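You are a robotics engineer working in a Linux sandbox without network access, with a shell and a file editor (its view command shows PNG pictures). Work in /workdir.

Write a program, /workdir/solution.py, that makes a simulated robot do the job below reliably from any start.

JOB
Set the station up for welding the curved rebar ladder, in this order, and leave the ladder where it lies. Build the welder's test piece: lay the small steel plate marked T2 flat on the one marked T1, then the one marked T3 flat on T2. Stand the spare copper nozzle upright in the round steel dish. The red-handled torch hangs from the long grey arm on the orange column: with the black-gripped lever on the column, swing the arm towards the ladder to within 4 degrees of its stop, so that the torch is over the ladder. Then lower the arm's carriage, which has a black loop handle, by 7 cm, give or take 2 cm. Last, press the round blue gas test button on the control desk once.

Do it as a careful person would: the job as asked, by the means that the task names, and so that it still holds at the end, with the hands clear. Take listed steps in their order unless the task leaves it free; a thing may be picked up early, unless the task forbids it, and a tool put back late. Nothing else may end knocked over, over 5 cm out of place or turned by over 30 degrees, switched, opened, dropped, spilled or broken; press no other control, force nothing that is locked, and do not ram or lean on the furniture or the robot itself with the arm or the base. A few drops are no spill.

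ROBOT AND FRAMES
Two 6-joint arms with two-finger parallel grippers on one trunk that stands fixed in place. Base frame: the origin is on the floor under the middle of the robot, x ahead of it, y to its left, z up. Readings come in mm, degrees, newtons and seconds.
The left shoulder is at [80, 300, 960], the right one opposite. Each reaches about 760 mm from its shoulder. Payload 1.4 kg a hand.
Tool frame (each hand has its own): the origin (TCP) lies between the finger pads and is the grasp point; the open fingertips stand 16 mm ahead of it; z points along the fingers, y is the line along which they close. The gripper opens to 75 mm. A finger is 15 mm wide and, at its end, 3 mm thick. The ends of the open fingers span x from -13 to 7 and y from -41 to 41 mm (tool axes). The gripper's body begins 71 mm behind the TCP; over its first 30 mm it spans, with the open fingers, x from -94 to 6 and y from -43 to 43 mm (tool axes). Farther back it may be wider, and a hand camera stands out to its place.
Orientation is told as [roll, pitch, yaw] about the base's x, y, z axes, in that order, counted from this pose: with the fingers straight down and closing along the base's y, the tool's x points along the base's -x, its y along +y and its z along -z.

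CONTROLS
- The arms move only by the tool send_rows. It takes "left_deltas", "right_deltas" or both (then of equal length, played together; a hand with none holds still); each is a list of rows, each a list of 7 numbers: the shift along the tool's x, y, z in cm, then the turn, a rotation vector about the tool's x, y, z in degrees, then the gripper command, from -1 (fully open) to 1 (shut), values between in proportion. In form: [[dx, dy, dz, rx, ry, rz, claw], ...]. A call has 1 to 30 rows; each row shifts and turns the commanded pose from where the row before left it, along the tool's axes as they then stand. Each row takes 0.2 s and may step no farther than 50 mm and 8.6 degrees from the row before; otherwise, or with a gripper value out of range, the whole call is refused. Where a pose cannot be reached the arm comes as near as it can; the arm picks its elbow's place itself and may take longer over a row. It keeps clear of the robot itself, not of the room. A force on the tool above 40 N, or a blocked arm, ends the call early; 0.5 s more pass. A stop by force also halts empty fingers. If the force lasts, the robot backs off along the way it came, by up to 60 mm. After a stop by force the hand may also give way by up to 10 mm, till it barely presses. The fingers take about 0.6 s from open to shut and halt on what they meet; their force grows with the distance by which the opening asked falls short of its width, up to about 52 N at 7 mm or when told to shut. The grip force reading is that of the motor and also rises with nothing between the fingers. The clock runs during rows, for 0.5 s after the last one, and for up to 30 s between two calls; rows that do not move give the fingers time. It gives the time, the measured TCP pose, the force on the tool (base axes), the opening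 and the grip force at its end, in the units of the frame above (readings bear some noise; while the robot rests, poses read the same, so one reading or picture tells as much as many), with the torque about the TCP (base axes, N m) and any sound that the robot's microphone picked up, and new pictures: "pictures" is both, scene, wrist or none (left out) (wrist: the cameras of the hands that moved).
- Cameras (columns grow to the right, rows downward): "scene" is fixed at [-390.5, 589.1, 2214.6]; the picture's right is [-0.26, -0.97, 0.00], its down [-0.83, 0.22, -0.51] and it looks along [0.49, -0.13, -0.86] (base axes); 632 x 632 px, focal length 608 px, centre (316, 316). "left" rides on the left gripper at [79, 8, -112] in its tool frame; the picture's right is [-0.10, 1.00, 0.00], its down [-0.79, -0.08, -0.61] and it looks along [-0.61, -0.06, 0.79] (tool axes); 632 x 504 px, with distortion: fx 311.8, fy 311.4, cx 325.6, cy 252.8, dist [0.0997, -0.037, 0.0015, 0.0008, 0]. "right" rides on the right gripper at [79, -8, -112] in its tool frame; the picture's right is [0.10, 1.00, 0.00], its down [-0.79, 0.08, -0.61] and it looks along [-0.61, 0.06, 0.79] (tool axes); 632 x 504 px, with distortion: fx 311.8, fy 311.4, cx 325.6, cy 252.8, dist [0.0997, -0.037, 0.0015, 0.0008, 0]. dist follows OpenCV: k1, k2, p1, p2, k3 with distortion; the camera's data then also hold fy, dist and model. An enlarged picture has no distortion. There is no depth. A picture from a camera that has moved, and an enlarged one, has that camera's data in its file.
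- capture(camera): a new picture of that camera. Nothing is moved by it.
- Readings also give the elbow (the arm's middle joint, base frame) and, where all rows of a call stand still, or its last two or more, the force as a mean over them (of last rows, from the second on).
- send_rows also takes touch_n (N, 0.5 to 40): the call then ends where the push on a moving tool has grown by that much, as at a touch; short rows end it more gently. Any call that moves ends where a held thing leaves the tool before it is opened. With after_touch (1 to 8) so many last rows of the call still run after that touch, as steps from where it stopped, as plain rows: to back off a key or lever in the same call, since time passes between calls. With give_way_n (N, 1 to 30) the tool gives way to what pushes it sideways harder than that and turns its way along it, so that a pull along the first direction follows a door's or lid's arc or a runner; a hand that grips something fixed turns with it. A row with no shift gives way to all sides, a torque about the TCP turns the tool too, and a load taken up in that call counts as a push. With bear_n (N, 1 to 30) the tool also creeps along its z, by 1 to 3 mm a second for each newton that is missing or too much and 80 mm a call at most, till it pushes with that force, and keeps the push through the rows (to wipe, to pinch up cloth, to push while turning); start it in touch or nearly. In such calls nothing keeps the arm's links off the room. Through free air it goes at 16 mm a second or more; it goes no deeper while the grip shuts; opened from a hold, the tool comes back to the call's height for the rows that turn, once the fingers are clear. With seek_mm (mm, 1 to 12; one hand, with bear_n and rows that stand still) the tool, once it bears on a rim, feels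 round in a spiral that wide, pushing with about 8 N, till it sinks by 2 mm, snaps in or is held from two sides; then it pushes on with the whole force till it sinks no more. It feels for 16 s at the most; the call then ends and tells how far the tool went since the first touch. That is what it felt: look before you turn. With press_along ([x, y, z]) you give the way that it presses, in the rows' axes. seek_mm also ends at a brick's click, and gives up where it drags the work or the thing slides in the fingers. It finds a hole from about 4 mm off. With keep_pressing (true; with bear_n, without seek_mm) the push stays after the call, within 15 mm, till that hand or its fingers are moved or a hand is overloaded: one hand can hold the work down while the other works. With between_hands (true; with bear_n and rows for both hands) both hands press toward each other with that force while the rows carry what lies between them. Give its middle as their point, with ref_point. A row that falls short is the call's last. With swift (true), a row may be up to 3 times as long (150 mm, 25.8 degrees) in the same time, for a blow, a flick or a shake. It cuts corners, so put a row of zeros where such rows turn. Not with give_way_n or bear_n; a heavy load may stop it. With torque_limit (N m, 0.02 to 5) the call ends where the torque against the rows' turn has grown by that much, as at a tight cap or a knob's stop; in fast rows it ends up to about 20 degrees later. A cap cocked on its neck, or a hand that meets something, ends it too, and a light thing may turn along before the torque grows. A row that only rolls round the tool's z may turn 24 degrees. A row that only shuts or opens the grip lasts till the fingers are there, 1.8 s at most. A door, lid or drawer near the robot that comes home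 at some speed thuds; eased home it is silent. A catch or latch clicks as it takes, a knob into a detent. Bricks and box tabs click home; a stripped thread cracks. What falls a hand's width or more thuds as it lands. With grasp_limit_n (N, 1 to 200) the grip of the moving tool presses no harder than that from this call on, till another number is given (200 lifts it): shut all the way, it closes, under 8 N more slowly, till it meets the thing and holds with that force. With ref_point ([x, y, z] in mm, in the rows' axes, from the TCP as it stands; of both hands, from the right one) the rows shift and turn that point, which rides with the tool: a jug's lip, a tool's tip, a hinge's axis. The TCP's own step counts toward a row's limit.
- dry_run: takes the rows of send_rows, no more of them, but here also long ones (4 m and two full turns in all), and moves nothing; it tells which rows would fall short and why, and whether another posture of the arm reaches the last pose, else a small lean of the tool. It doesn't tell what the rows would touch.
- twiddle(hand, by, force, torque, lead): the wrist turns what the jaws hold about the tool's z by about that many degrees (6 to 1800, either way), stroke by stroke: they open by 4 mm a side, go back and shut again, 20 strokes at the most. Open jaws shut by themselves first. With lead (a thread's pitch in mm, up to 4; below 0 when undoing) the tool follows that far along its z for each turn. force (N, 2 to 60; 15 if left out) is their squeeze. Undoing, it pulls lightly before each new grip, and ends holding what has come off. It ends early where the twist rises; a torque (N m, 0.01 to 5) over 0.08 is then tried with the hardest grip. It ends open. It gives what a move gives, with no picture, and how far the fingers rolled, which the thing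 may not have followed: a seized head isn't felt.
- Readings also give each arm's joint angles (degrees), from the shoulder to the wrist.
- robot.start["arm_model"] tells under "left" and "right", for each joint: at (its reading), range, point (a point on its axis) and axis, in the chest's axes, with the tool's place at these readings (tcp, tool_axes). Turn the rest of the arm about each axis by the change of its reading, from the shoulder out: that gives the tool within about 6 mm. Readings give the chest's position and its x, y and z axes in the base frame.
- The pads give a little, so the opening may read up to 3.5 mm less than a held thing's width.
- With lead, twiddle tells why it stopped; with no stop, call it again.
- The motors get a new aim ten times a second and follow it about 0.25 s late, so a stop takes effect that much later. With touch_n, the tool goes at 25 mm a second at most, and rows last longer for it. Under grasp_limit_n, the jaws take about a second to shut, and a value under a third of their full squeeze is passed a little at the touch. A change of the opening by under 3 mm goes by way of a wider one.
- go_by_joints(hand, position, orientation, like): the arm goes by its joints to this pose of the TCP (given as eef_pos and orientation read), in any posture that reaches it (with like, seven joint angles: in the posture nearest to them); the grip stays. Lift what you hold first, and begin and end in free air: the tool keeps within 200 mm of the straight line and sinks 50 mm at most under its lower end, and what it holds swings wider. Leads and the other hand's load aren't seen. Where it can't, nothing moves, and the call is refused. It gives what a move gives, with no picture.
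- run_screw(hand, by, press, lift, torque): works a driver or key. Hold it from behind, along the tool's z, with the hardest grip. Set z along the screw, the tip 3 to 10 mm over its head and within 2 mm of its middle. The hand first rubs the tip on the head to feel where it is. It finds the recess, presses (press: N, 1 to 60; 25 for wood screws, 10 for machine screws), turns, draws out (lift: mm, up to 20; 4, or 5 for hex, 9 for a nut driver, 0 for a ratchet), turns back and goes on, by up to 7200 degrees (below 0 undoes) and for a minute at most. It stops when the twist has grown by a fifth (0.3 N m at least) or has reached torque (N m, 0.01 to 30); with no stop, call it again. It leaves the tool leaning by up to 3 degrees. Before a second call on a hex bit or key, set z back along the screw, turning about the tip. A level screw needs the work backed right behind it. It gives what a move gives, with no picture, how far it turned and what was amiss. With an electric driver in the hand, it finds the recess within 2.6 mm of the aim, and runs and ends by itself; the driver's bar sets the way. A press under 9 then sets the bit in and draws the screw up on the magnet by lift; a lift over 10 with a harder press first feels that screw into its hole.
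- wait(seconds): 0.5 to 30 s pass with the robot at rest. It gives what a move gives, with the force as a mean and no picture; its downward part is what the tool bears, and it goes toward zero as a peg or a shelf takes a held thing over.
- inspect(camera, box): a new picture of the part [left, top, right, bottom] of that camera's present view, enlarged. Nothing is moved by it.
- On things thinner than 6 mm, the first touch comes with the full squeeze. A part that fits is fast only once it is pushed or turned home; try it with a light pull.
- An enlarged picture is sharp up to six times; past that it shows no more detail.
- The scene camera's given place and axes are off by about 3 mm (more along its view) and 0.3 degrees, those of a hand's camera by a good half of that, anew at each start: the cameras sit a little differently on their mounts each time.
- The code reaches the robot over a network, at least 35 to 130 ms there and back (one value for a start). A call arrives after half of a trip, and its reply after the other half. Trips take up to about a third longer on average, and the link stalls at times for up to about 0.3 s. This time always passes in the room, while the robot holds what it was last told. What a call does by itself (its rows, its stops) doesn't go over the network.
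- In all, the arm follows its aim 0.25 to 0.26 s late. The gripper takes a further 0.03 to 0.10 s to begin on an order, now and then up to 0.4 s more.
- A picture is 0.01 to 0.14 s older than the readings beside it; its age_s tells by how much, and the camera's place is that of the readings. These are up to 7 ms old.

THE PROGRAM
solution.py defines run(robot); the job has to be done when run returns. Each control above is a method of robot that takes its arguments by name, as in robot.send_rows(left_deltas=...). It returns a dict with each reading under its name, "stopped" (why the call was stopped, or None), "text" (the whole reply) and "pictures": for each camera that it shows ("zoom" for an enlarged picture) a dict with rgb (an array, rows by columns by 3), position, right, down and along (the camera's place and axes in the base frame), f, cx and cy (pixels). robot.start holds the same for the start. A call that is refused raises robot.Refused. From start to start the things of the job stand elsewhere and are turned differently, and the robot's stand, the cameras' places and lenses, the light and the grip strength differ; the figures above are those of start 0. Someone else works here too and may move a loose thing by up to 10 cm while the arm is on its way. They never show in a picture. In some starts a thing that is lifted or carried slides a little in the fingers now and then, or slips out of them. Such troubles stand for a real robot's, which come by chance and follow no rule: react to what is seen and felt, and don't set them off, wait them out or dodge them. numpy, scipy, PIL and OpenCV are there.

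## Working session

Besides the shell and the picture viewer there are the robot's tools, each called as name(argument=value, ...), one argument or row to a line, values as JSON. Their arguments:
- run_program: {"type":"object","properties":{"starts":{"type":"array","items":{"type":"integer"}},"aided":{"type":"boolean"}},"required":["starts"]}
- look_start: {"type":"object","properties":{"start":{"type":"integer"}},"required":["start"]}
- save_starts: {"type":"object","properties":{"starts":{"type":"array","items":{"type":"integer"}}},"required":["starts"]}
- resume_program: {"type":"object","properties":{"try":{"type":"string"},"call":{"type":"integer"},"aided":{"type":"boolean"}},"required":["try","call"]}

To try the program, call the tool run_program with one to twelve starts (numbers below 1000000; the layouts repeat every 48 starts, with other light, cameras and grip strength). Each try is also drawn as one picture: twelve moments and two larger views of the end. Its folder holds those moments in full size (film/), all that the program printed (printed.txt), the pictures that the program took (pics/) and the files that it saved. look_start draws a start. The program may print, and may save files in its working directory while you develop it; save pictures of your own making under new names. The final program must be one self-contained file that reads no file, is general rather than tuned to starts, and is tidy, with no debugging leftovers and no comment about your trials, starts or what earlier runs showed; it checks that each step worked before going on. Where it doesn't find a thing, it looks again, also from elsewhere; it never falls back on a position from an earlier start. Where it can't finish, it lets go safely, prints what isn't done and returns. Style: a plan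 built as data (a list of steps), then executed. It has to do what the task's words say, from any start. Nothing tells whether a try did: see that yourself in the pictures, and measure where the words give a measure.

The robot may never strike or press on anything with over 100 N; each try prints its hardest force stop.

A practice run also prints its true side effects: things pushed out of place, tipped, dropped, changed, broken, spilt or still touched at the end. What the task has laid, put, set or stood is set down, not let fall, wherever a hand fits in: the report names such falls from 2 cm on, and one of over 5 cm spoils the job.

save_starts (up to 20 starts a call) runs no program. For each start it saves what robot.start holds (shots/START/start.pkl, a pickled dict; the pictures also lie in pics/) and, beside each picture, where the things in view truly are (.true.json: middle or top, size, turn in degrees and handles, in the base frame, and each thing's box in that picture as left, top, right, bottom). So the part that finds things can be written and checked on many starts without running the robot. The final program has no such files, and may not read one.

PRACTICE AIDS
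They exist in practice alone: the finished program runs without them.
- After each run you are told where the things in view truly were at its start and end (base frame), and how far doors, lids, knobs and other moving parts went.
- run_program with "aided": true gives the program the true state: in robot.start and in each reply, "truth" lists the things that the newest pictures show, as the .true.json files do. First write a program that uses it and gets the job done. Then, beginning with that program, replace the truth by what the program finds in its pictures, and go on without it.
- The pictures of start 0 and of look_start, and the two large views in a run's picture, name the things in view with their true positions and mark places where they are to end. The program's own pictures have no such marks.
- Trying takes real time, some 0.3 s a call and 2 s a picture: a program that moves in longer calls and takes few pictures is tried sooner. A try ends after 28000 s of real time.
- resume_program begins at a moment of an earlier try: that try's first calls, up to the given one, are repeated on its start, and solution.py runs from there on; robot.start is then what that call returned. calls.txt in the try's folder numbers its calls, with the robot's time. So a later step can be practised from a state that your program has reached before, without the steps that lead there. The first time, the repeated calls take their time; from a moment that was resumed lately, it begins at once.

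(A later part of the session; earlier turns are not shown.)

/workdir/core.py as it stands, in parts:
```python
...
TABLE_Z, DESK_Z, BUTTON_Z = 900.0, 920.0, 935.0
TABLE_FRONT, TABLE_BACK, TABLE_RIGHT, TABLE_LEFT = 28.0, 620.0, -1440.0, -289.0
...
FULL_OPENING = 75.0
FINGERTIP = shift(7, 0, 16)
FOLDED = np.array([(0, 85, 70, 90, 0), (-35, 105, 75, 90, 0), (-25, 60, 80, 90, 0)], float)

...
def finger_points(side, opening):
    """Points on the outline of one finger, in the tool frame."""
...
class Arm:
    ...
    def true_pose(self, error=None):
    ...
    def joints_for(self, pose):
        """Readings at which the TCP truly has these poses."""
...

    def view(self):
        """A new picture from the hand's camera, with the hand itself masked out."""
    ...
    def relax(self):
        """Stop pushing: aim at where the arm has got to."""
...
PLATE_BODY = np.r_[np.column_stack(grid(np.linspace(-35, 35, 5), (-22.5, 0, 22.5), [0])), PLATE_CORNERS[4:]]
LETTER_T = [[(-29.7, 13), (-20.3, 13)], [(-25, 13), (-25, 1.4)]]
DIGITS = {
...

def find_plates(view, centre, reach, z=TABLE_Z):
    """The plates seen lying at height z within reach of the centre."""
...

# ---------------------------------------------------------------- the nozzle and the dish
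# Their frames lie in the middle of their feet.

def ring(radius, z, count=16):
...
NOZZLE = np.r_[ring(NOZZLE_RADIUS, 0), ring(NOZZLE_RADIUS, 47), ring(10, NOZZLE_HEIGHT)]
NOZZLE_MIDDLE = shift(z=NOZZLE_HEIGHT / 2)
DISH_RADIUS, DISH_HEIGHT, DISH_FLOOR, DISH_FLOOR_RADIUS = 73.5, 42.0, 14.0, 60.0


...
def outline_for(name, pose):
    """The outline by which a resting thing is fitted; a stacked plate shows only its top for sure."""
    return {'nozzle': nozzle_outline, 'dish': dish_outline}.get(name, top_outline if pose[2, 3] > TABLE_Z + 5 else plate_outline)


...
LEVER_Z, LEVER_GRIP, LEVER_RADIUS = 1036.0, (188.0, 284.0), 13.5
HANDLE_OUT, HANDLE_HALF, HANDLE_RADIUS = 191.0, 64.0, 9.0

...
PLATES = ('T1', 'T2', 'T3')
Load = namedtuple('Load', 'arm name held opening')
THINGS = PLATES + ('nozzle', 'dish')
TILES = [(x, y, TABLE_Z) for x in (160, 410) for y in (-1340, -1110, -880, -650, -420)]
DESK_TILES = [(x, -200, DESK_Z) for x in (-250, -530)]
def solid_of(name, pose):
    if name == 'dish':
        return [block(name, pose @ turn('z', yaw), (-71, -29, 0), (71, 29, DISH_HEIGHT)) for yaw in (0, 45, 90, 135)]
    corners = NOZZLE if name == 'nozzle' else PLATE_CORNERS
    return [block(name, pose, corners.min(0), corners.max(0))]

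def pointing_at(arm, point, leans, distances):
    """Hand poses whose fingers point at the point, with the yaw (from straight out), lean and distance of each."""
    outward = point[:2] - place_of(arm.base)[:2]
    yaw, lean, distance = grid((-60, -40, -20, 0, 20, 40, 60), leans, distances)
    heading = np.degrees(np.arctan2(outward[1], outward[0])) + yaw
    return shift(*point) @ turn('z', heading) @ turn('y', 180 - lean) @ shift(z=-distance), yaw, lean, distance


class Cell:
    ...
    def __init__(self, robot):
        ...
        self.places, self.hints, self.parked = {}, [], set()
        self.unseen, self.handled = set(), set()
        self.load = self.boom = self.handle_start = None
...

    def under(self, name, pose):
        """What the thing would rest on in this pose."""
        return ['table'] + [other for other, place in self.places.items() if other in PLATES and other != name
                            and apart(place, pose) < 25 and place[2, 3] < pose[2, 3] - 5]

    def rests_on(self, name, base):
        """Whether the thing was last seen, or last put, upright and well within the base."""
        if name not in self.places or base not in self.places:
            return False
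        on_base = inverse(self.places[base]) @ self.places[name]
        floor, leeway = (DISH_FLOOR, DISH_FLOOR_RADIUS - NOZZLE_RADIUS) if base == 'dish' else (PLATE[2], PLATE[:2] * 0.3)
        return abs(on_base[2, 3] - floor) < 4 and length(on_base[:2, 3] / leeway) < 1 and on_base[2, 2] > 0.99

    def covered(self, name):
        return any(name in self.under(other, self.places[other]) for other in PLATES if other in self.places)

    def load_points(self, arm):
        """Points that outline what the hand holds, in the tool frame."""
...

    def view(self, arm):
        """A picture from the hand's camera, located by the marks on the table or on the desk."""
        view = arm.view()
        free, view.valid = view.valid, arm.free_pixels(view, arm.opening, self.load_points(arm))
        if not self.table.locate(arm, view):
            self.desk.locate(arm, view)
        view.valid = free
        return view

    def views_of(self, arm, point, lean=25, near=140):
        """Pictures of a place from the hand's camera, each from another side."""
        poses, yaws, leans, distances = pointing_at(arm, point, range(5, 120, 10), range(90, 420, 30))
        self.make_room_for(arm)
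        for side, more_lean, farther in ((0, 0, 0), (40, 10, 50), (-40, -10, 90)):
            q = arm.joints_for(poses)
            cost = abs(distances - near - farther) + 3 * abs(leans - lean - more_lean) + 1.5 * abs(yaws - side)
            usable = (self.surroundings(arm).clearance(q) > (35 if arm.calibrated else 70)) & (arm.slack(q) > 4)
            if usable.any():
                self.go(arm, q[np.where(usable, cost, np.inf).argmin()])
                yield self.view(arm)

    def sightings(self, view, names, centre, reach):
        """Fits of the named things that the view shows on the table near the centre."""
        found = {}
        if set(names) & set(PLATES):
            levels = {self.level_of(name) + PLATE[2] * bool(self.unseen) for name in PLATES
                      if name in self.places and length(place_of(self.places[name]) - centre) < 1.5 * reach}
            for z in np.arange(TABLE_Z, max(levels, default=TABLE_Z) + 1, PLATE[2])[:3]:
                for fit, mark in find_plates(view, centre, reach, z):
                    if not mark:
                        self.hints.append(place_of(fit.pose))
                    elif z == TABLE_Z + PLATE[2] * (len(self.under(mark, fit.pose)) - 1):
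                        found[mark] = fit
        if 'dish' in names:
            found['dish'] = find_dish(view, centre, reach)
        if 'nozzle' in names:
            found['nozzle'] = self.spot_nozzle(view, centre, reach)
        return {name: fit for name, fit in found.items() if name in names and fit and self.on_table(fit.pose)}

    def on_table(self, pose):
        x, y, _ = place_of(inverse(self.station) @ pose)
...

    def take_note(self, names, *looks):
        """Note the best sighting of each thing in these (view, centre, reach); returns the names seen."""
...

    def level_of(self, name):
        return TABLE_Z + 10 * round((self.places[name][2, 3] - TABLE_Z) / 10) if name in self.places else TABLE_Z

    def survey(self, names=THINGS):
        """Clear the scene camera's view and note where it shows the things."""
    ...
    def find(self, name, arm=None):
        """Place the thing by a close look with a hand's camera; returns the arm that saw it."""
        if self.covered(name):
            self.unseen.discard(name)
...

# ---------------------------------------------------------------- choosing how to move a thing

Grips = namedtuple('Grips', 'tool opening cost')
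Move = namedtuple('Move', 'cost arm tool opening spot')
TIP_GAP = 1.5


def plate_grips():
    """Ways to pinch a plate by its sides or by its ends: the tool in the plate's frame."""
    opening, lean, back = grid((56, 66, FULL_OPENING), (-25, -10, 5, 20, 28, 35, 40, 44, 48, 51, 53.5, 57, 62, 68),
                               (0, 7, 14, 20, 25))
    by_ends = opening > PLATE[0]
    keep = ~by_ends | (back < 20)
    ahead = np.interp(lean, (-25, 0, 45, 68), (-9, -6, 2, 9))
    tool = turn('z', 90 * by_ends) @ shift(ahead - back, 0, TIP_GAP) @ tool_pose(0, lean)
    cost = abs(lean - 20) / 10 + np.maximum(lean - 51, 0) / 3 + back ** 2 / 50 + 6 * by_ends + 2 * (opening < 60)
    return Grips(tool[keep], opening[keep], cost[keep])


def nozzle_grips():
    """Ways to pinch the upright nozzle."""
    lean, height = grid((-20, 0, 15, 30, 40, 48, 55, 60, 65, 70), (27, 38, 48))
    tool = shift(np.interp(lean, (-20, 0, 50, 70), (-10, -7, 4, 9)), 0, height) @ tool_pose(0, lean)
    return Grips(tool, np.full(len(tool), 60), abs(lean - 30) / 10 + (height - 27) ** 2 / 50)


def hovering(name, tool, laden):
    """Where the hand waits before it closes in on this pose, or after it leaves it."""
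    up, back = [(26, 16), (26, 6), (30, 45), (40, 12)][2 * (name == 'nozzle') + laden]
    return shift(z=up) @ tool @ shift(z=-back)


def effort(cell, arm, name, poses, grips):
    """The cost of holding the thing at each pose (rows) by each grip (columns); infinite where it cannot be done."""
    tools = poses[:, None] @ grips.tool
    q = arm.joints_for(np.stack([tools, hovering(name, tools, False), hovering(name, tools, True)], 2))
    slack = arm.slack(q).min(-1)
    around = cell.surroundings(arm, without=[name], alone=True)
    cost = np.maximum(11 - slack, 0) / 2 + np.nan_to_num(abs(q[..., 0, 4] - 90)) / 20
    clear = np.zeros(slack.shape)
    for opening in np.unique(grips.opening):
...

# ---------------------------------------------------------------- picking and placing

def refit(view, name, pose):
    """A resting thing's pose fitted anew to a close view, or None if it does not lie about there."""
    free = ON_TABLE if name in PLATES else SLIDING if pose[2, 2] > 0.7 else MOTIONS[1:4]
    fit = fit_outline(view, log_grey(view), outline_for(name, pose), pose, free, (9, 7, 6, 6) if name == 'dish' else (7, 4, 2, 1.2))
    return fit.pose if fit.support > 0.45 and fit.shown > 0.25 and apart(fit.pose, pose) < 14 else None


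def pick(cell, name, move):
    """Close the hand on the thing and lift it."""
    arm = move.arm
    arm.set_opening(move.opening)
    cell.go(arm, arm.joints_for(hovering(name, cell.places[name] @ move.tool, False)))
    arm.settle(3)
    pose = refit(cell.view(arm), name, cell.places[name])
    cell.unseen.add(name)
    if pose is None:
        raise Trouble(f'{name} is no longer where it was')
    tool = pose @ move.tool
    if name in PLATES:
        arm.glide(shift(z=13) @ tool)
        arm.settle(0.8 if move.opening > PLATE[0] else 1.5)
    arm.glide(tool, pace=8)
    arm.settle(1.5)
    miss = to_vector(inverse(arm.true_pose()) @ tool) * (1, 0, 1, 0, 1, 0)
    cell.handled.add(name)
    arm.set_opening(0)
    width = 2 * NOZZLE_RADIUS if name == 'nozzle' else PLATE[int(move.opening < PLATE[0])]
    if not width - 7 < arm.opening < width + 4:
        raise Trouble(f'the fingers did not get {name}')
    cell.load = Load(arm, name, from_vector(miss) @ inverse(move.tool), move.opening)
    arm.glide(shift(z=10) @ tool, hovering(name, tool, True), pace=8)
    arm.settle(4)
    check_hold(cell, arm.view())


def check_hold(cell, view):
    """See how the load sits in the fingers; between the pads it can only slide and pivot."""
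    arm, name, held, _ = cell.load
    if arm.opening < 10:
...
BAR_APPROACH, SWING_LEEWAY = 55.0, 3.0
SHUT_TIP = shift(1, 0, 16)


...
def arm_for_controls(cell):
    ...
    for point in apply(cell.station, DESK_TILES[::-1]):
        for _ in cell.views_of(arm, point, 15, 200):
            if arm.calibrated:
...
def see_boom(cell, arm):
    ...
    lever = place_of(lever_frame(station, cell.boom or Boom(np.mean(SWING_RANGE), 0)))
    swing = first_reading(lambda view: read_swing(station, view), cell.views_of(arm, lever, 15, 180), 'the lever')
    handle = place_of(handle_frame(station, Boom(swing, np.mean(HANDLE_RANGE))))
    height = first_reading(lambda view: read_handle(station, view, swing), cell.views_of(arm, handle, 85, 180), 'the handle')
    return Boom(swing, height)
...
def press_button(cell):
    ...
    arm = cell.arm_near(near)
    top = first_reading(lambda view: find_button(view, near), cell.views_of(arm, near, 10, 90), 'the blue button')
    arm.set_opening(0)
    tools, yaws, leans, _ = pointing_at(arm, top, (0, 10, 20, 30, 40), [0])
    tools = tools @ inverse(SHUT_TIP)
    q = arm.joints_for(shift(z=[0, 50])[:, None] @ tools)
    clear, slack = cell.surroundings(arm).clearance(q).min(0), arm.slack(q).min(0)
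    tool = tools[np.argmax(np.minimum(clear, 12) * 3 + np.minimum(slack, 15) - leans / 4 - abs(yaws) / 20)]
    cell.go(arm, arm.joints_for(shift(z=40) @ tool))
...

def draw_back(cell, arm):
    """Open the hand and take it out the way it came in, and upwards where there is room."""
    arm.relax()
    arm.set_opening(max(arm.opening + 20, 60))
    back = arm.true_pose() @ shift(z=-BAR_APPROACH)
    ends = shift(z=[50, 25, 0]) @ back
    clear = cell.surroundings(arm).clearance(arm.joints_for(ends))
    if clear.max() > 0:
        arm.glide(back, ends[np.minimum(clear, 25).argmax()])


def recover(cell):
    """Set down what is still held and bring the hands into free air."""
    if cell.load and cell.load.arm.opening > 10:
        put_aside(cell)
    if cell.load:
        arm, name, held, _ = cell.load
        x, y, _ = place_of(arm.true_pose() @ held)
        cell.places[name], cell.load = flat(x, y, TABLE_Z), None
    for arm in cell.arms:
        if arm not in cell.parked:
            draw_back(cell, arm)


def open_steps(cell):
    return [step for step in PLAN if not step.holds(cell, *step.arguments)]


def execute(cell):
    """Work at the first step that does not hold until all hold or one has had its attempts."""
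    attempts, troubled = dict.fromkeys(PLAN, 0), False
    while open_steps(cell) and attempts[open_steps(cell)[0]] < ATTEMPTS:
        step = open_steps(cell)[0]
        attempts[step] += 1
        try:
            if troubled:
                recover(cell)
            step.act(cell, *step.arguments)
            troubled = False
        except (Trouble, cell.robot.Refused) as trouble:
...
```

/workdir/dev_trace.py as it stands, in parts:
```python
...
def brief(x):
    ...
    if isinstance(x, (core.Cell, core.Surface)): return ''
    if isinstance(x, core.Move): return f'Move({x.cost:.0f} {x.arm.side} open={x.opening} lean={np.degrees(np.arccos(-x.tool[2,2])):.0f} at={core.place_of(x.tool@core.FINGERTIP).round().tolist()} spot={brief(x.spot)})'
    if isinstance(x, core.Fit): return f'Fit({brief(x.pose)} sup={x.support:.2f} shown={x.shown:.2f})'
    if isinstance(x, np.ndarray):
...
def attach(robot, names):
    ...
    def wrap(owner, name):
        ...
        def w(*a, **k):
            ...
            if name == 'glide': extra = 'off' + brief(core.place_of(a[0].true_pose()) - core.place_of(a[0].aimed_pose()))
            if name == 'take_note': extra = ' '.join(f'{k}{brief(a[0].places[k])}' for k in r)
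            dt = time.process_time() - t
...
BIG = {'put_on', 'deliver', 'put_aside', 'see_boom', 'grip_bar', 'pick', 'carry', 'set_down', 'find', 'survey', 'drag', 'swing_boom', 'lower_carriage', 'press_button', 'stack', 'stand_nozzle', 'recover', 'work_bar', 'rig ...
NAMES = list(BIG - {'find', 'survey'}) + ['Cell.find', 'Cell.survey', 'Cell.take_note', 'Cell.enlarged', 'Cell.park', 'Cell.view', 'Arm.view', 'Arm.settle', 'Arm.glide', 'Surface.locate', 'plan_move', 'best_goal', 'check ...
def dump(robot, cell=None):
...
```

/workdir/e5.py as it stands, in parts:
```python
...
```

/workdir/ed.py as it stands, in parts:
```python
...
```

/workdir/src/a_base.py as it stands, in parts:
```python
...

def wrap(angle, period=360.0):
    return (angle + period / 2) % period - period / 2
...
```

```bash
cd /workdir; python3 - <<'EOF'
from ed import *
# ---- vision: tilted plates
between('src/d_vision.py', "def find_plates(", "\n\n# ---------------------------------------------------------------- the nozzle and the dish", '''def find_plates(view, centre, reach, z=TABLE_Z, tilted=False):
    """The plates seen at height z within reach of the centre, lying flat or with an edge up on something."""
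    top, found = np.array(top_outline()) - (0, 0, PLATE[2], 0, 0, 0, 0), []
    free = motions(20, 20, 20, 20, 20, 20) if tilted else motions(x=20, y=20, yaw=20)
    attitudes = shift(z=-PLATE[2]) @ (PROPPED if tilted else np.eye(4)[None])
    for level in search_outline(view, top[::2], centre, reach, z + PLATE[2], np.arange(0, 180, 4), 4 if tilted else 8):
        fit = best_of(fit_outline(view, outline_for('T1', pose), pose, free, (5, 3, 1.5)) for pose in level @ attitudes)
        if fit.support > 0.5 and fit.shown > 0.55:
            mark = read_mark(view, fit.pose)
            if mark or fit.support > 0.8:
                found.append(Sighting(fit, mark))
    found.sort(key=lambda seen: -seen.fit.support - bool(seen.mark))
    return [seen for k, seen in enumerate(found) if all(apart(seen.fit.pose, f.fit.pose) > 35 for f in found[:k])]
''')
edit('src/d_vision.py',
("LETTER_T = ", "PROPPED = np.r_[turn('x', [-28, -14, 14, 28]), turn('y', [-18, -9, 9, 18])]\nLETTER_T = "),
("""NOZZLE_MIDDLE = shift(z=NOZZLE_HEIGHT / 2)
""", """NOZZLE_MIDDLE = shift(z=NOZZLE_HEIGHT / 2)
LYING = shift(z=NOZZLE_RADIUS) @ turn('y', 90) @ inverse(NOZZLE_MIDDLE)
"""),
("""    return {'nozzle': nozzle_outline, 'dish': dish_outline}.get(name, top_outline if pose[2, 3] > TABLE_Z + 5 else plate_outline)
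""", """    stacked = pose[2, 3] > TABLE_Z + 5 and is_level(pose)
    return {'nozzle': nozzle_outline, 'dish': dish_outline}.get(name, top_outline if stacked else plate_outline)
"""))
edit('src/a_base.py', ("def wrap(", '''def is_level(pose):
    return pose[2, 2] > np.cos(np.radians(4))


def wrap('''))

# ---- cell
edit('src/f_cell.py',
("""        return [block(name, pose @ turn('z', yaw), (-71, -29, 0), (71, 29, DISH_HEIGHT)) for yaw in (0, 45, 90, 135)]
""", """        return [block(name, pose @ turn('z', yaw), (61, -19, 0), (72, 19, DISH_HEIGHT)) for yaw in range(0, 360, 30)] + \\
            [block('table', pose, (-48, -48, 0), (48, 48, DISH_FLOOR))]
"""),
('''def pointing_at(arm, point, leans, distances):
    """Hand poses whose fingers point at the point, with the yaw (from straight out), lean and distance of each."""
    outward = point[:2] - place_of(arm.base)[:2]
    yaw, lean, distance = grid((-60, -40, -20, 0, 20, 40, 60), leans, distances)
    heading = np.degrees(np.arctan2(outward[1], outward[0])) + yaw
    return shift(*point) @ turn('z', heading) @ turn('y', 180 - lean) @ shift(z=-distance), yaw, lean, distance
''', '''def pointing_at(arm, point, leans, rolls=(0,), distances=(0,)):
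    """Hand poses whose fingers point at the point; yaw counts from straight out."""
    outward = point[:2] - place_of(arm.base)[:2]
    yaw, lean, roll, distance = grid((-60, -40, -20, 0, 20, 40, 60), leans, rolls, distances)
    heading = np.degrees(np.arctan2(outward[1], outward[0])) + yaw
    poses = shift(*point) @ turn('z', heading) @ turn('y', 180 - lean) @ flat(0, 0, -distance, roll)
    return Pointing(poses, yaw, lean, roll, distance)
'''),
("Load = namedtuple('Load', 'arm name held opening')\n", "Load = namedtuple('Load', 'arm name held opening')\nPointing = namedtuple('Pointing', 'pose yaw lean roll distance')\n"))
between('src/f_cell.py', "    def under(self", "    def rests_on(", '''    def under(self, name, pose):
        """The plates that would bear the thing in this pose."""
        return [other for other, place in self.places.items() if other in PLATES and other != name
                and place[2, 3] < pose[2, 3] - 5 and (abs(place_of(inverse(place) @ pose)[:2]) < PLATE[:2] / 2 + 4).all()]

    def floor_under(self, name, pose):
        return max((self.level_of(other) + PLATE[2] for other in self.under(name, pose)), default=TABLE_Z)

    def level_of(self, name):
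        return TABLE_Z + PLATE[2] * round((self.places[name][2, 3] - TABLE_Z) / PLATE[2])

''')
between('src/f_cell.py', "    def covered(self", "    def load_points(", '''    def on_top_of(self, name):
        return [other for other in PLATES if other in self.places and name in self.under(other, self.places[other])]

''')
between('src/f_cell.py', "    def view(self, arm):", "    def take_note(", '''    def view(self, arm):
        """A picture from the hand's camera, located by the marks on the table or on the desk."""
        view = arm.view()
        bare = self.beside_load(arm, view)
        view.located = self.table.locate(arm, bare) or self.desk.locate(arm, bare)
        view.pose = bare.pose
        return view

    def beside_load(self, arm, view):
        points = apply(arm.true_pose(), self.load_points(arm))
        return view.without([points] if len(points) else [], 6)

    def views_of(self, arm, point, slant=42, near=140):
        """Pictures of a place from the hand's camera, each from another side, seen about `slant` off the vertical."""
        aims = pointing_at(arm, point, range(5, 120, 10), (-100, -65, 0, 65, 100), range(90, 420, 30))
        sights = place_of(aims.pose @ arm.mount) - point
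        slants = np.degrees(np.arccos(sights[:, 2] / length(sights)))
        self.make_room_for(arm)
        for side, more_slant, farther in ((0, 0, 0), (40, 10, 50), (-40, -10, 90)):
            cost = (abs(aims.distance - near - farther) + 4 * abs(slants - slant - more_slant)
                    + 1.5 * abs(aims.yaw - side) + abs(aims.roll) / 2)
            q = arm.joints_for(aims.pose[np.argsort(cost)])
            q = q[arm.slack(q) > 5][:600]
            usable = q[self.surroundings(arm).clearance(q) > (35 if arm.calibrated else 70)] if len(q) else q
            if len(usable):
                self.go(arm, usable[0])
                yield self.view(arm)

    def sightings(self, view, names, centre, reach):
        """Fits of the named things that the view shows on the table near the centre."""
        found = self.spot_plates(view, names, centre, reach) if set(names) & set(PLATES) else {}
        if 'dish' in names:
            found['dish'] = find_dish(view, centre, reach)
        if 'nozzle' in names:
            found['nozzle'] = self.spot_nozzle(view, centre, reach)
        return {name: fit for name, fit in found.items() if name in names and fit and self.on_table(fit.pose)}

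    def on_table(self, pose):
        x, y, _ = place_of(inverse(self.station) @ pose)
        return TABLE_FRONT < x < TABLE_BACK and TABLE_RIGHT < y < TABLE_LEFT

    def spot_plates(self, view, names, centre, reach):
        """The plates on the table or on each other; one that has been dropped may lie propped up."""
        found = {}
        top = max((self.level_of(name) + PLATE[2] * bool(self.unseen) for name in PLATES
                   if name in self.places and apart(self.places[name], shift(*centre)) < 1.5 * reach), default=TABLE_Z)
        for z in np.arange(TABLE_Z, top + 1, PLATE[2])[:3]:
            for fit, mark in find_plates(view, centre, reach, z):
                if not mark:
                    self.hints.append(place_of(fit.pose))
                elif z == self.floor_under(mark, fit.pose):
                    found[mark] = fit
        if self.dropped & set(names):
            for fit, mark in find_plates(view, centre, reach, TABLE_Z + 8, tilted=True):
                lowest = apply(fit.pose, PLATE_CORNERS)[:, 2].min() - TABLE_Z
                if (mark in self.dropped and not is_level(fit.pose) and abs(lowest) < 6
                        and fit.support > (found[mark].support + 0.1 if mark in found else 0.6)):
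                    found[mark] = fit._replace(pose=shift(*(view.eye - place_of(fit.pose)) * lowest / (TABLE_Z - view.eye[2])) @ fit.pose)
        return found

    def spot_nozzle(self, view, centre, reach):
        """The nozzle on the table or, once it has been handled, in the dish; it may then be lying."""
        dish, handled, fits = self.places.get('dish'), 'nozzle' in self.handled, []
        searches = [(centre, reach, TABLE_Z)]
        if dish is not None and handled and apart(dish, shift(*centre)) < reach + DISH_RADIUS:
            view = view.without(dish_wall(dish, view), 3)
            searches.append((place_of(dish), 30, TABLE_Z + DISH_FLOOR))
        for (centre, reach, z), lying in itertools.product(searches, {False, handled}):
            fit = find_nozzle(view, centre, reach, z, lying)
            if fit:
                axis = apply(fit.pose, line((0, 0, 0), (0, 0, NOZZLE_HEIGHT), 5))
                out = length(axis - place_of(dish))  if False else apart(shift(*axis.T), dish) if dish is not None else np.array([np.inf])
                if out.max() < DISH_FLOOR_RADIUS + 6 if z > TABLE_Z else out.min() > DISH_FLOOR_RADIUS:
                    fits.append(fit._replace(support=fit.support - 0.05 * lying))
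        return best_of(fits)

''')
edit('src/f_cell.py',
("length(axis - place_of(dish))  if False else apart(shift(*axis.T), dish) if dish is not None else np.array([np.inf])", "np.array(np.inf) if dish is None else apart(shift(*axis.T), dish)"),
("""    def level_of(self, name):
        return TABLE_Z + 10 * round((self.places[name][2, 3] - TABLE_Z) / 10) if name in self.places else TABLE_Z

""", ""),
("self.unseen, self.handled = set(), set()", "self.unseen, self.handled, self.dropped = set(), set(), set()"),
("if self.covered(name):", "if self.on_top_of(name):"))
edit('src/i_controls.py',
("cell.views_of(arm, point, 15, 200)", "cell.views_of(arm, point, 30, 200)"),
("cell.views_of(arm, lever, 15, 180)", "cell.views_of(arm, lever, 30, 180)"),
("cell.views_of(arm, handle, 85, 180)", "cell.views_of(arm, handle, 100, 180)"),
("cell.views_of(arm, near, 10, 90)", "cell.views_of(arm, near, 30, 90)"),
("""    tools, yaws, leans, _ = pointing_at(arm, top, (0, 10, 20, 30, 40), [0])
    tools = tools @ inverse(SHUT_TIP)
""", """    aims = pointing_at(arm, top, (0, 10, 20, 30, 40))
    tools = aims.pose @ inverse(SHUT_TIP)
"""),
("- leans / 4 - abs(yaws) / 20)]", "- aims.lean / 4 - abs(aims.yaw) / 20)]"),
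("SHUT_TIP = shift(1, 0, 16)\n", ""))
edit('src/c_arm.py', ("FINGERTIP = shift(7, 0, 16)\n", "FINGERTIP, SHUT_TIP = shift(7, 0, 16), shift(1, 0, 16)\n"))
edit('src/e_room.py', ("HANDLE_OUT, HANDLE_HALF, HANDLE_RADIUS = 191.0, 64.0, 9.0", "HANDLE_OUT, HANDLE_RADIUS = 191.0, 9.0"))

# ---- planning
open('src/g_planning.py', 'w').write('''

# ---------------------------------------------------------------- choosing how to move a thing

Grips = namedtuple('Grips', 'tool opening cost')
Move = namedtuple('Move', 'cost arm turned tool opening spot')
TIP_GAP = 1.5


def plate_grips():
    """Ways to pinch a plate by its sides or by its ends: the tool in the plate's frame."""
    opening, lean, back = grid((56, 66, FULL_OPENING), (-25, -10, 5, 20, 28, 35, 40, 44, 48, 51, 53.5, 57, 62, 68),
                               (0, 7, 14, 20, 25))
    by_ends = opening > PLATE[0]
    keep = ~by_ends | (back < 20)
    ahead = np.interp(lean, (-25, 0, 45, 68), (-9, -6, 2, 9))
    tool = turn('z', 90 * by_ends) @ shift(ahead - back, 0, TIP_GAP) @ tool_pose(0, lean)
    cost = abs(lean - 20) / 10 + np.maximum(lean - 51, 0) / 3 + back ** 2 / 50 + 6 * by_ends + 2 * (opening < 60)
    return Grips(tool[keep], opening[keep], cost[keep])


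def nozzle_grips():
    """Ways to pinch the nozzle: from above as it stands, and across as it lies."""
    lean, height = grid((-20, 0, 15, 30, 40, 48, 55, 60, 65, 70), (27, 38, 48))
    above = Grips(shift(np.interp(lean, (-20, 0, 50, 70), (-10, -7, 4, 9)), 0, height) @ tool_pose(0, lean),
                  np.full(len(lean), 60), abs(lean - 30) / 10 + (height - 27) ** 2 / 50)
    lean, height = grid((-110, -90, -70, -55, -40, 65, 70, 78, 90, 105, 120, 140), (36, 47))
    across = Grips(shift(z=height) @ turn('y', 180 - lean) @ shift(z=7) @ inverse(SHUT_TIP),
                   np.full(len(lean), 42), 10 + height / 10)
    return Grips(*map(np.concatenate, zip(above, across)))


def hovering(name, tool, laden):
    """Where the hand waits before it closes in on this pose, or after it leaves it."""
    up, back = [(26, 16), (26, 6), (30, 45), (45, 12)][2 * (name == 'nozzle') + laden]
    return shift(z=up) @ tool @ shift(z=-back)


def effort(cell, arm, name, poses, grips):
    """The cost of holding the thing at each pose (rows) by each grip (columns); infinite where it cannot be done."""
    tools = poses[:, None] @ grips.tool
    q = arm.joints_for(np.stack([tools, hovering(name, tools, False), hovering(name, tools, True)], 2))
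    slack = arm.slack(q).min(-1)
    around = cell.surroundings(arm, without=[name], alone=True)
    touching = ['table'] + cell.under(name, poses[0])
    cost = np.maximum(11 - slack, 0) / 2 + np.nan_to_num(abs(q[..., 0, 4] - 90)) / 20
    clear = np.zeros(slack.shape)
    for opening in np.unique(grips.opening):
        some = (slack > 1) & (grips.opening == opening)
        if some.any():
            clear[some] = around.clearance(q[some][:, :2], opening, touching).min(-1)
    return np.where(clear > 3, cost + np.maximum(14 - clear, 0) / 2, np.inf)


def goals_on(cell, base):
    """Poses in which a thing may be set on the base, and how far each is from the best."""
    pose = cell.places[base]
    if base == 'dish':
        radius, heading, yaw = grid((0, 15, 30), range(0, 360, 45), range(0, 360, 10))
        keep = (radius > 0) | (heading == 0)
        goals = shift(*place_of(pose)) @ turn('z', heading) @ flat(radius, 0, DISH_FLOOR, yaw - heading)
        return goals[keep], radius[keep] ** 2 / 100
    x, y, yaw = np.array([(x, y, yaw) for x, y in ((0, 0), (6, 0), (-6, 0), (0, 5), (0, -5))
                          for yaw in range(0, 360, 10)]).T
    return pose @ flat(x, y, PLATE[2], yaw), abs(wrap(yaw, 180)) ** 0.5 + np.hypot(x, y)


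def free_spots(cell, name):
    """Places on the bare table where the thing may be put down for a while."""
    x, y = grid(np.arange(TABLE_FRONT + 38, 400, 20), np.arange(TABLE_RIGHT + 60, TABLE_LEFT - 60, 20))
    points = apply(cell.station, np.c_[x, y, np.full(len(x), TABLE_Z)])
    solids = cell.surroundings(None, without=[name, 'table'], alone=True).solids
    room = np.min([gap(solid, points + (0, 0, 5)) for solid in solids], 0)
    for other in set(cell.places) - {name}:
        room = np.minimum(room, apart(shift(*points.T), cell.places[other]) - (170 if other in cell.unseen else 0))
    return shift(*points[(room > 58) & (cell.table.bare_around(x, y) > 48)].T)


def goals_aside(cell, name, near, attitude=np.eye(4)):
    """Poses on free spots near a pose, and how far out of the way each is."""
    spots = free_spots(cell, name)
    remote = apart(spots, near) / 25 + np.min([apart(spots, arm.base) for arm in cell.arms], 0) / 25
    chosen = np.argsort(remote)[:60:3]
    goals = spots[chosen, None] @ turn('z', np.arange(0, 360, 15)) @ attitude
    return goals.reshape(-1, 4, 4), np.repeat(remote[chosen] - remote.min(initial=np.inf), 24)


def plan_move(cell, name, goals, flaws):
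    """The next move that brings the thing to one of the goals, or first to a free spot; None if there is none."""
    pose, grips = cell.places[name], nozzle_grips() if name == 'nozzle' else plate_grips()
    alike = pose @ turn('z', np.arange(0, 360, 10 if name == 'nozzle' else 180))
    taking, turned, laying, moves = {}, {}, {}, []

    def move(cost, arm, k, spot):
        return Move(cost, arm, inverse(pose) @ turned[arm][k], grips.tool[k], grips.opening[k], spot)

    for arm in cell.arms if len(goals) else ():
        costs = grips.cost + effort(cell, arm, name, alike, grips)
        taking[arm], turned[arm] = costs.min(0), alike[costs.argmin(0)]
        laying[arm] = (flaws[:, None] + effort(cell, arm, name, goals, grips)).min(0)
        moves.append(move((taking[arm] + laying[arm]).min(), arm, (taking[arm] + laying[arm]).argmin(), None))
    if moves and min(move.cost for move in moves) > 28:
        spots = free_spots(cell, name)
        detours = (apart(spots, pose) + apart(spots, goals[0])) / 100
        attitudes = [np.eye(4)] + [LYING, LYING @ turn('z', 180)] * (name == 'nozzle' and not is_level(pose))
        for first, second, attitude in itertools.product(cell.arms, cell.arms, attitudes):
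            if np.isinf(taking[first]).all() or np.isinf(laying[second]).all():
                continue
            far = np.maximum(apart(spots, first.base), apart(spots, second.base))
            for i in np.argsort(detours + np.maximum(far - 560, 0) / 15)[:24:3]:
                poses = spots[i] @ turn('z', np.arange(0, 360, 15)) @ attitude
                onward = onward_effort(cell, second, name, poses, grips._replace(cost=grips.cost + laying[second]))
                costs = 20 + detours[i] + taking[first] + effort(cell, first, name, poses, grips) + onward[:, None]
                j, k = np.unravel_index(costs.argmin(), costs.shape)
                moves.append(move(costs[j, k], first, k, poses[j]))
    return min((move for move in moves if np.isfinite(move.cost)), key=lambda move: move.cost, default=None)


def onward_effort(cell, arm, name, poses, grips):
    """For poses turned all round on one spot: the least cost of taking the thing up again."""
    def least(some):
        return (grips.cost + effort(cell, arm, name, some, grips)).min(1)

    costs = least(poses)
    if not is_level(poses[0]):
        return np.minimum(costs, least(poses @ turn('z', 180)))
    return np.full(len(poses), costs.min()) if name == 'nozzle' else np.minimum(costs, np.roll(costs, len(poses) // 2))


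def best_goal(cell, goals, flaws):
    """The pose for the load that suits the present hold best: a goal, at worst slightly tilted."""
    arm, name, held, opening = cell.load
    tilts = np.array([0, -4, 4, -8, 8])
    tools = inverse(held) @ shift(z=10) @ turn('y', tilts) @ shift(z=-10)
    sunk = np.minimum(apply(tools, finger_points(1, opening))[..., 2].min(1) - TIP_GAP, 0) * (name in PLATES)
    grips = Grips(shift(z=-sunk) @ tools, np.full(len(tilts), opening), 0)
    costs = flaws[:, None] + 2 * abs(tilts) + effort(cell, arm, name, goals, grips) if len(goals) else np.inf
    if np.isinf(costs).all():
        raise Trouble(f'{name} cannot be set down as it is held')
    i, k = np.unravel_index(costs.argmin(), costs.shape)
    return goals[i] @ tools[k] @ held


def plan_drag(cell, name):
    """How to slide a plate that cannot be pinched to a free spot: the arm, the pressing hand's pose and the way."""
    pose, spots, drags = cell.places[name], free_spots(cell, name), []
    solids = cell.surroundings(None, without=[name, 'table'], alone=True).solids
    for arm in cell.arms:
        inward = (place_of(arm.base) - place_of(pose)) * (1, 1, 0)
        top = place_of(pose) + (0, 0, PLATE[2]) + 8 * inward / length(inward)
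        aims = pointing_at(arm, top, range(20, 71, 5), range(-90, 91, 30))
        tools = aims.pose @ inverse(SHUT_TIP)
        tools = shift(z=top[2] - apply(tools, np.r_[finger_points(-1, 0), finger_points(1, 0)])[..., 2].min(1)) @ tools
        around = cell.surroundings(arm, without=[name], alone=True)
        remote = apart(spots, arm.base) + apart(spots, pose) / 2
        for i in np.argsort(remote)[:12]:
            way = (place_of(spots[i]) - place_of(pose)) * (1, 1, 0)
            swept = apply(shift(*line((0, 0, 3), way + (0, 0, 3), 12).T) @ pose, PLATE_BODY)
            room = np.min([gap(solid, swept).min(1) for solid in solids], 0)
            if length(way) > 25 and room.min() >= min(room[0] - 1, 8):
                q = arm.joints_for(shift(*np.array([(0, 0, 25), (0, 0, 0), way]).T)[:, None] @ tools)
                clear, slack = around.clearance(q, 0, ['table']).min(0), arm.slack(q).min(0)
                costs = remote[i] / 10 - np.minimum(clear, 14) - np.minimum(slack, 10) + aims.lean / 10 + abs(aims.roll) / 30
                costs = np.where((clear > 4) & (slack > 1), costs, np.inf)
                drags.append((costs.min(), arm, tools[costs.argmin()], way))
    best = min(drags, key=lambda drag: drag[0], default=[np.inf])
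    if np.isinf(best[0]):
        raise Trouble(f'{name} is out of reach')
    return best[1:]
''')

open('src/h_handling.py', 'w').write('''

# ---------------------------------------------------------------- picking and placing

def home_in(cell, arm, view, name):
    """Fit a resting thing anew to a close view; False if it does not lie about where it did.

    Its height is known, and so is its place if the view could not be located: those offsets are the hand's.
    """
    pose, sag = cell.places[name], 1.5 if view.located else 3
    if name == 'dish':
        free, spans = motions(x=8, y=8), (9, 7, 6, 6)
    elif name == 'nozzle':
        free, spans = motions(5, 5, sag, yaw=0 if is_level(pose) else 4) @ np.kron(np.eye(2), pose[:3, :3]), (7, 4, 2, 1.2)
    else:
        free, spans = motions(5, 5, sag, *[0 if is_level(pose) else 3] * 2, 4), (7, 4, 2, 1.2)
    fit = fit_outline(view, outline_for(name, pose), pose, free, spans)
    if fit.support < 0.52 or fit.shown < 0.25 or apart(fit.pose, pose) > 14:
        return False
    astray = (place_of(fit.pose) - place_of(pose)) * ((0, 0, 1) if view.located else 1)
    arm.correct(-astray)
    cell.places[name] = shift(*-astray) @ fit.pose
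    return True


def pick(cell, name, move):
    """Close the hand on the thing and lift it."""
    arm, cell.places[name] = move.arm, cell.places[name] @ move.turned
    arm.set_opening(move.opening)
    cell.go(arm, arm.joints_for(hovering(name, cell.places[name] @ move.tool, False)))
    arm.settle(3)
    cell.unseen.add(name)
    if not home_in(cell, arm, cell.view(arm), name):
        raise Trouble(f'{name} is no longer where it was')
    tool = cell.places[name] @ move.tool
    if name in PLATES:
        arm.glide(shift(z=13) @ tool)
        arm.settle(0.8 if move.opening > PLATE[0] else 1.5)
    arm.glide(tool, pace=8)
    arm.settle(1.5)
    miss = to_vector(inverse(arm.true_pose()) @ tool) * (1, 0, 1, 0, 1, 0)
    cell.handled.add(name)
    arm.set_opening(0)
    width = 2 * NOZZLE_RADIUS if name == 'nozzle' else PLATE[int(move.opening < PLATE[0])]
    if not width - 7 < arm.opening < width + 4:
        raise Trouble(f'the fingers did not get {name}')
    cell.load = Load(arm, name, from_vector(miss) @ inverse(move.tool), move.opening)
    cell.dropped.discard(name)
    arm.glide(shift(z=10) @ tool, hovering(name, tool, True), pace=8)
    arm.settle(4)
    check_hold(cell, arm.view())


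def check_hold(cell, view):
    """See how the load sits in the fingers; between the pads it can only slide and pivot."""
    arm, name, held, _ = cell.load
    if arm.opening < 10:
        raise Trouble(f'{name} has slipped out of the fingers')
    tool = arm.true_pose()

    def outline(hand, view):
        samples = np.array((nozzle_outline if name == 'nozzle' else plate_outline)(hand @ held, view))
        return np.c_[apply(held, samples[:, :3]), samples[:, 3:6] @ held[:3, :3].T, samples[:, 6]]

    def fitted(sunk=0, pivoted=0):
        start = shift(z=-sunk) @ tool @ shift(z=10) @ turn('y', pivoted) @ shift(z=-10)
        return fit_outline(view, outline, start, motions(x=2.5, y=1, z=2.5, pitch=1.5), (5, 3, 2, 1.2))

    fit = fitted()
    if fit.support < 0.75:
        slid = best_of(map(fitted, *grid((0, 8, 16) if name == 'nozzle' else (0, 5), np.arange(-30, 31, 10))))
        fit = slid if slid.support > fit.support + 0.15 else fit
    seen = inverse(tool) @ fit.pose @ held
    moved = to_vector(inverse(held) @ seen)
    if fit.support > 0.6 and (length(moved[:3]) > 4 or length(moved[3:]) > 5):
        cell.load = cell.load._replace(held=seen)


def carry(cell, goal):
    """Bring the load to hover over its goal; returns the view from there."""
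    arm, name, held, _ = cell.load
    cell.go(arm, arm.joints_for(hovering(name, goal @ inverse(held), True)))
    arm.settle(3)
    view = cell.view(arm)
    check_hold(cell, view)
    return cell.beside_load(arm, view)


def set_down(cell, goal):
    """Lower the load until it rests, let go and draw back."""
    arm, name, held, opening = cell.load
    tool = goal @ inverse(held)
    arm.glide(shift(z=10) @ tool, pace=8)
    arm.settle(1.5)
    for depth in range(4, 30, 4):
        arm.glide(shift(z=-depth) @ tool, pace=4)
        if arm.true_pose()[2, 3] > tool[2, 3] - depth + 4:
            break
    arm.relax()
    cell.places[name], cell.load = goal, None
    arm.set_opening(opening)
    arm.glide(hovering(name, tool, False), pace=8)


def deliver(cell, base):
    """Set the load down on the base, wherever that is seen to be."""
    arm = cell.load.arm
    for _ in range(4):
        view = carry(cell, best_goal(cell, *goals_on(cell, base)))
        if home_in(cell, arm, view, base):
            goal = best_goal(cell, *goals_on(cell, base))
            off = to_vector(inverse(goal) @ arm.true_pose() @ cell.load.held)
            if length(off[:2]) < 25 and length(off[3:]) < 25:
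                return set_down(cell, goal)
        elif not cell.take_note([base], (view, place_of(cell.places[base]), 130)):
            break
    cell.unseen.add(base)
    raise Trouble(f'{base} is no longer where it was')


def put_aside(cell, spot=None):
    """Set the load down on this spot or on a free one nearby, upright if it can be."""
    arm, name, held, _ = cell.load
    if spot is None:
        attitudes = [np.eye(4)] + [LYING, LYING @ turn('z', 180)] * (name == 'nozzle')
        goals, flaws = zip(*(goals_aside(cell, name, arm.true_pose() @ held, attitude) for attitude in attitudes))
        spot = best_goal(cell, np.concatenate(goals), np.concatenate([flaws[0]] + [f + 100 for f in flaws[1:]]))
    carry(cell, spot)
    set_down(cell, spot if cell.load.held is held else best_goal(cell, spot[None], np.zeros(1)))


def drag(cell, name):
    """Slide a plate to a free spot with the shut fingertips pressed on it."""
    cell.find(name, plan_drag(cell, name)[0])
    arm, tool, way = plan_drag(cell, name)
    cell.make_room_for(arm)
    arm.set_opening(0)
    cell.go(arm, arm.joints_for(shift(z=25) @ tool))
    arm.glide(shift(z=8) @ tool)
    arm.settle(2)
    cell.unseen.add(name)
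    cell.places[name] = shift(*way) @ cell.places[name]
    arm.glide(shift(z=-DRAG_PRESS) @ tool, shift(*way - (0, 0, DRAG_PRESS)) @ tool, pace=6)
    arm.relax()
    arm.glide(shift(z=35) @ arm.true_pose())
    arm.set_opening(FULL_OPENING)


def put_on(cell, name, base):
    """Make one move that brings the thing onto the base, or nearer to it, and look at the outcome."""
    def plan():
        for above in cell.on_top_of(name)[-1:]:
            return above, None, plan_move(cell, above, *goals_aside(cell, above, cell.places[above]))
        move = plan_move(cell, name, *goals_on(cell, base))
        if move is None and not is_level(cell.places[name]):
            return name, None, plan_move(cell, name, *goals_aside(cell, name, cell.places[name]))
        return name, base, move

    def due():
        return not cell.rests_on(name, base) and all(is_on(cell, *pair) for pair in resting)

    resting = [pair for pair in itertools.permutations(PLATES, 2) if pair[0] == base and is_on(cell, *pair)]
    for thing in (base, name):
        if thing not in cell.places or thing in cell.unseen:
            cell.find(thing)
    if not due():
        return
    thing, target, move = plan()
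    if move:
        if target and move.spot is None:
            cell.find(target, move.arm)
        cell.find(thing, move.arm)
    else:
        cell.find(thing)
    if not due():
        return
    thing, target, move = plan()
    if move is None:
        if thing not in PLATES:
            raise Trouble(f'{thing} is out of reach')
        return drag(cell, thing)
    if not move.arm.calibrated:
        cell.find(thing, move.arm)
    cell.make_room_for(move.arm)
    pick(cell, thing, move)
    if target and move.spot is None:
        deliver(cell, target)
    else:
        put_aside(cell, move.spot)
    cell.find(thing, move.arm)


def is_on(cell, name, base):
    return name not in cell.unseen and cell.rests_on(name, base)
'''.replace("def home_in", "DRAG_PRESS = 25.0\n\n\ndef home_in"))
edit('src/c_arm.py', ("    def view(self):", '''    def correct(self, offset):
        """Take the hand to lie this much off where it was thought to be."""
        self.error[9:12] += offset
        self.doubt[9:12, 9:12] += np.outer(offset, offset)

    def view(self):'''))
between('src/j_plan.py', "def draw_back(", "def open_steps(", '''def draw_back(cell, arm):
    """Take the hand out the way it came in, and upwards where there is room; it lets go of what it touches."""
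    arm.relax()
    if arm.opening > 10:
        arm.set_opening(max(arm.opening + 20, 60))
    back = arm.true_pose() @ shift(z=-BAR_APPROACH)
    ways = np.stack(np.broadcast_arrays(shift(z=[5, 20, 30, 0]) @ arm.true_pose(), shift(z=[50, 50, 25, 0]) @ back), 1)
    clear = cell.surroundings(arm, without=cell.unseen).clearance(arm.joints_for(ways))
    if clear.min(1).max() > -20:
        arm.glide(*ways[np.minimum(clear, (5, 25)).sum(1).argmax()])
    arm.set_opening(FULL_OPENING)


def let_down(cell):
    """Set the load down just as it hangs."""
    arm, name, held, _ = cell.load
    pose = arm.true_pose() @ held
    lowest = apply(arm.true_pose(), cell.load_points(arm))[:, 2].min()
    set_down(cell, shift(z=cell.floor_under(name, pose) - lowest) @ pose)
    cell.dropped.add(name)


def recover(cell):
    """Set down what is still held and bring the hands into free air."""
    for way_out in (put_aside, put_aside, let_down):
        if cell.load and cell.load.arm.opening > 10:
            with contextlib.suppress(Trouble):
                way_out(cell)
    if cell.load:
        arm, name, held, _ = cell.load
        pose = arm.true_pose() @ held
        cell.places[name], cell.load = flat(*place_of(pose)[:2], cell.floor_under(name, pose), yaw_of(pose)), None
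        cell.dropped.add(name)
    for arm in cell.arms:
        if arm not in cell.parked:
            draw_back(cell, arm)


''')
edit('dev_trace.py', ("'plan_drag']", "'plan_drag', 'home_in', 'let_down']"),
("spot={brief(x.spot)})'", "spot={brief(x.spot)})'"),
("    if isinstance(x, core.Fit)", "    if isinstance(x, core.Load): return f'Load({x.name} {brief(core.to_vector(x.held))})'\n    if isinstance(x, core.Fit)"),
("            if name == 'take_note'", "            if name == 'check_hold': extra = brief(a[0].load)\n            if name == 'take_note'"))
EOF
sed -i 's/\\|check_hold(.\*None//' sg.sh; ./mk.sh e5.py
cat > t15.py <<'EOF'
from core import *
import pickle,time,sys
from t2 import stat
from tab import things
class Rb:
    class Refused(Exception): pass
    def go_by_joints(self, **k): raise self.Refused()
class Tb:
    def bare_around(self,x,y): return np.full(len(x),100.)
def make(s):
    p,yaw=stat(s)
    rb=Rb();rb.start=pickle.load(open(f'shots/{s}/start.pkl','rb'))
    c=Cell(rb);c.station=flat(*p,0,yaw);c.table=Tb();c.boom=Boom(25,1258)
    th=things(s);cs=[t for t in th if 'coupon' in t['name']]
    for n,t in zip(['T2','T1','T3'],cs): c.places[n]=flat(*t['centre'][:2],900,t['yaw'])
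    for t in th:
        for n in('nozzle','dish'):
            if n in t['name']: c.places[n]=shift(*t['centre'][:2],900)
    return c
def lean(g): return round(np.degrees(np.arccos(-g[2,2])))
def solve(c, n, b):
    o=[]
    for leg in range(4):
        tgt=b; m=plan_move(c,n,*goals_on(c,b))
        if m is None and not is_level(c.places[n]): tgt=None; m=plan_move(c,n,*goals_aside(c,n,c.places[n]))
        if m is None:
            try:
                if n not in PLATES: raise Trouble()
                arm,tool,way=plan_drag(c,n); o.append(f'{n}:DRAG {arm.side[0]} L{lean(tool)} {way[:2].round()}'); c.places[n]=shift(*way)@c.places[n]; continue
            except Trouble:
                o.append(n+':NONE');c.places[n]=c.places[b]@shift(z=10);break
        c.load=Load(m.arm,n,inverse(m.tool),m.opening)
        goal=m.spot if m.spot is not None else best_goal(c,*(goals_on(c,b) if tgt else goals_aside(c,n,c.places[n])))
        c.load=None
        e=to_vector(inverse(c.places[b])@goal); done = m.spot is None and tgt
        o.append(f"{n[:2]}:{m.arm.side[0]}{int(m.opening)} L{lean(m.tool)} c{m.cost:.0f}"+(f" y{abs(wrap(e[5],180))*(b!='dish'):.0f} d{length(e[:2]):.0f}" if done else ' >>' + ('' if is_level(goal) else 'ly')))
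        c.places[n]=goal
        if done: break
    return o
if __name__=='__main__':
  for s in (map(int,sys.argv[1:]) if sys.argv[1:] else range(36)):
    c=make(s if s not in(17,19) else s+48);o=[];t=time.time()
    for n,b in (('T2','T1'),('T3','T2'),('nozzle','dish')): o+=solve(c,n,b)
    print(s,' | '.join(o),f'{time.time()-t:.0f}s',flush=True)
EOF
python3 t15.py 0 1 18 27 28
```

```text
0 T2:l66 L44 c9 y20 d0 | T3:l75 L40 c10 y0 d0 | no:r60 L40 c1 y0 d0 12s
1 T2:l66 L51 c11 y20 d0 | T3:r75 L20 c36 >> | T3:r66 L40 c5 y0 d0 | no:r60 L40 c1 y0 d0 22s
18 T2:DRAG l L50 [-162.   74.] | T2:l66 L51 c11 y20 d0 | T3:r75 L35 c11 y0 d0 | no:r60 L55 c6 y0 d0 15s
27 T2:l75 L54 c20 y10 d0 | T3:DRAG r L50 [-193.  -84.] | T3:l75 L54 c13 y0 d0 | no:r60 L48 c2 y0 d0 10s
28 T2:r75 L51 c12 y0 d0 | T3:DRAG r L35 [-308.   -4.] | T3:r75 L51 c11 y0 d0 | no:r60 L60 c3 y0 d0 14s
```

```bash
cd /workdir; python3 - <<'EOF'
from ed import *
edit('src/g_planning.py', ("remote = apart(spots, arm.base) + apart(spots, pose) / 2", "remote = 2 * np.maximum(apart(spots, arm.base), 570) + apart(spots, pose)"))
EOF
./mk.sh e5.py; python3 t15.py 18 27 28
cat > t24.py <<'EOF'
from t15 import *
rng=np.random.default_rng(int(sys.argv[1]))
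for s in map(int,sys.argv[2:]):
  for k in range(3):
    c=make(s); c.places['T2']=c.places['T1']@shift(z=10); c.places['T3']=c.places['T1']@shift(z=20); t=time.time()
    n,d=place_of(c.places['nozzle']),place_of(c.places['dish']); yaw=rng.uniform(-180,180)
    p = n+np.r_[rng.uniform(-25,25,2),0] if k<2 else d+np.r_[rng.uniform(-18,18,2),14]
    c.places['nozzle']=flat(*p,yaw)@LYING
    print(s,'table' if k<2 else 'dish','r=%.0f'%apart(c.places['nozzle'],c.arms[1].base),'yaw %.0f'%yaw,' | '.join(solve(c,'nozzle','dish')),f'{time.time()-t:.0f}s',flush=True)
EOF
(python3 t24.py 1 0 1 3 6 > o1.txt &  python3 t24.py 2 7 8 9 18 > o2.txt; wait); cat o1.txt o2.txt
```

```text
18 T2:DRAG l L50 [-102.   14.] | T2:l66 L51 c10 y20 d0 | T3:r75 L35 c11 y0 d0 | no:r60 L55 c6 y0 d0 20s
27 T2:l75 L54 c20 y10 d0 | T3:DRAG r L50 [-133.  -64.] | T3:l75 L54 c13 y0 d0 | no:r60 L48 c2 y0 d0 15s
28 T2:r75 L51 c12 y0 d0 | T3:DRAG r L35 [-28.  -4.] | T3:r66 L51 c14 y50 d0 | no:r60 L60 c3 y0 d0 18s
0 table r=543 yaw 4 no:r42 L140 c53 >>ly | no:l60 L60 c8 y0 d0 19s
0 table r=581 yaw 162 no:r42 L40 c17 y0 d0 6s
0 dish r=343 yaw 118 no:r42 L70 c20 y0 d0 5s
1 table r=642 yaw -170 no:r42 L40 c25 y0 d0 3s
1 table r=588 yaw -61 nozzle:NONE 4s
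1 dish r=456 yaw -17 nozzle:NONE 13s
3 table r=527 yaw -107 nozzle:NONE 5s
3 table r=520 yaw -79 no:r42 L120 c54 >>ly | no:l42 L70 c28 y0 d30 39s
3 dish r=599 yaw 166 no:r42 L40 c24 y0 d0 3s
6 table r=636 yaw -80 nozzle:NONE 6s
6 table r=612 yaw 6 no:r42 L140 c60 >>ly | no:l60 L70 c17 y0 d15 13s
6 dish r=539 yaw 100 nozzle:NONE 7s
7 table r=544 yaw -86 nozzle:NONE 12s
7 table r=596 yaw -147 no:r42 L40 c47 >> | no:r60 L60 c5 y0 d15 5s
7 dish r=696 yaw -112 nozzle:NONE 3s
8 table r=500 yaw 57 nozzle:NONE 12s
8 table r=468 yaw -24 nozzle:NONE 11s
8 dish r=533 yaw 48 no:r42 L140 c65 >>ly | no:l60 L55 c34 >> | no:r60 L40 c1 y0 d0 22s
9 table r=548 yaw -39 nozzle:NONE 13s
9 table r=561 yaw 4 nozzle:NONE 6s
9 dish r=287 yaw -65 no:r42 L105 c46 >>ly | no:r60 L60 c6 y0 d0 12s
18 table r=622 yaw 70 nozzle:NONE 3s
18 table r=645 yaw -107 nozzle:NONE 4s
18 dish r=673 yaw 126 nozzle:NONE 4s
```

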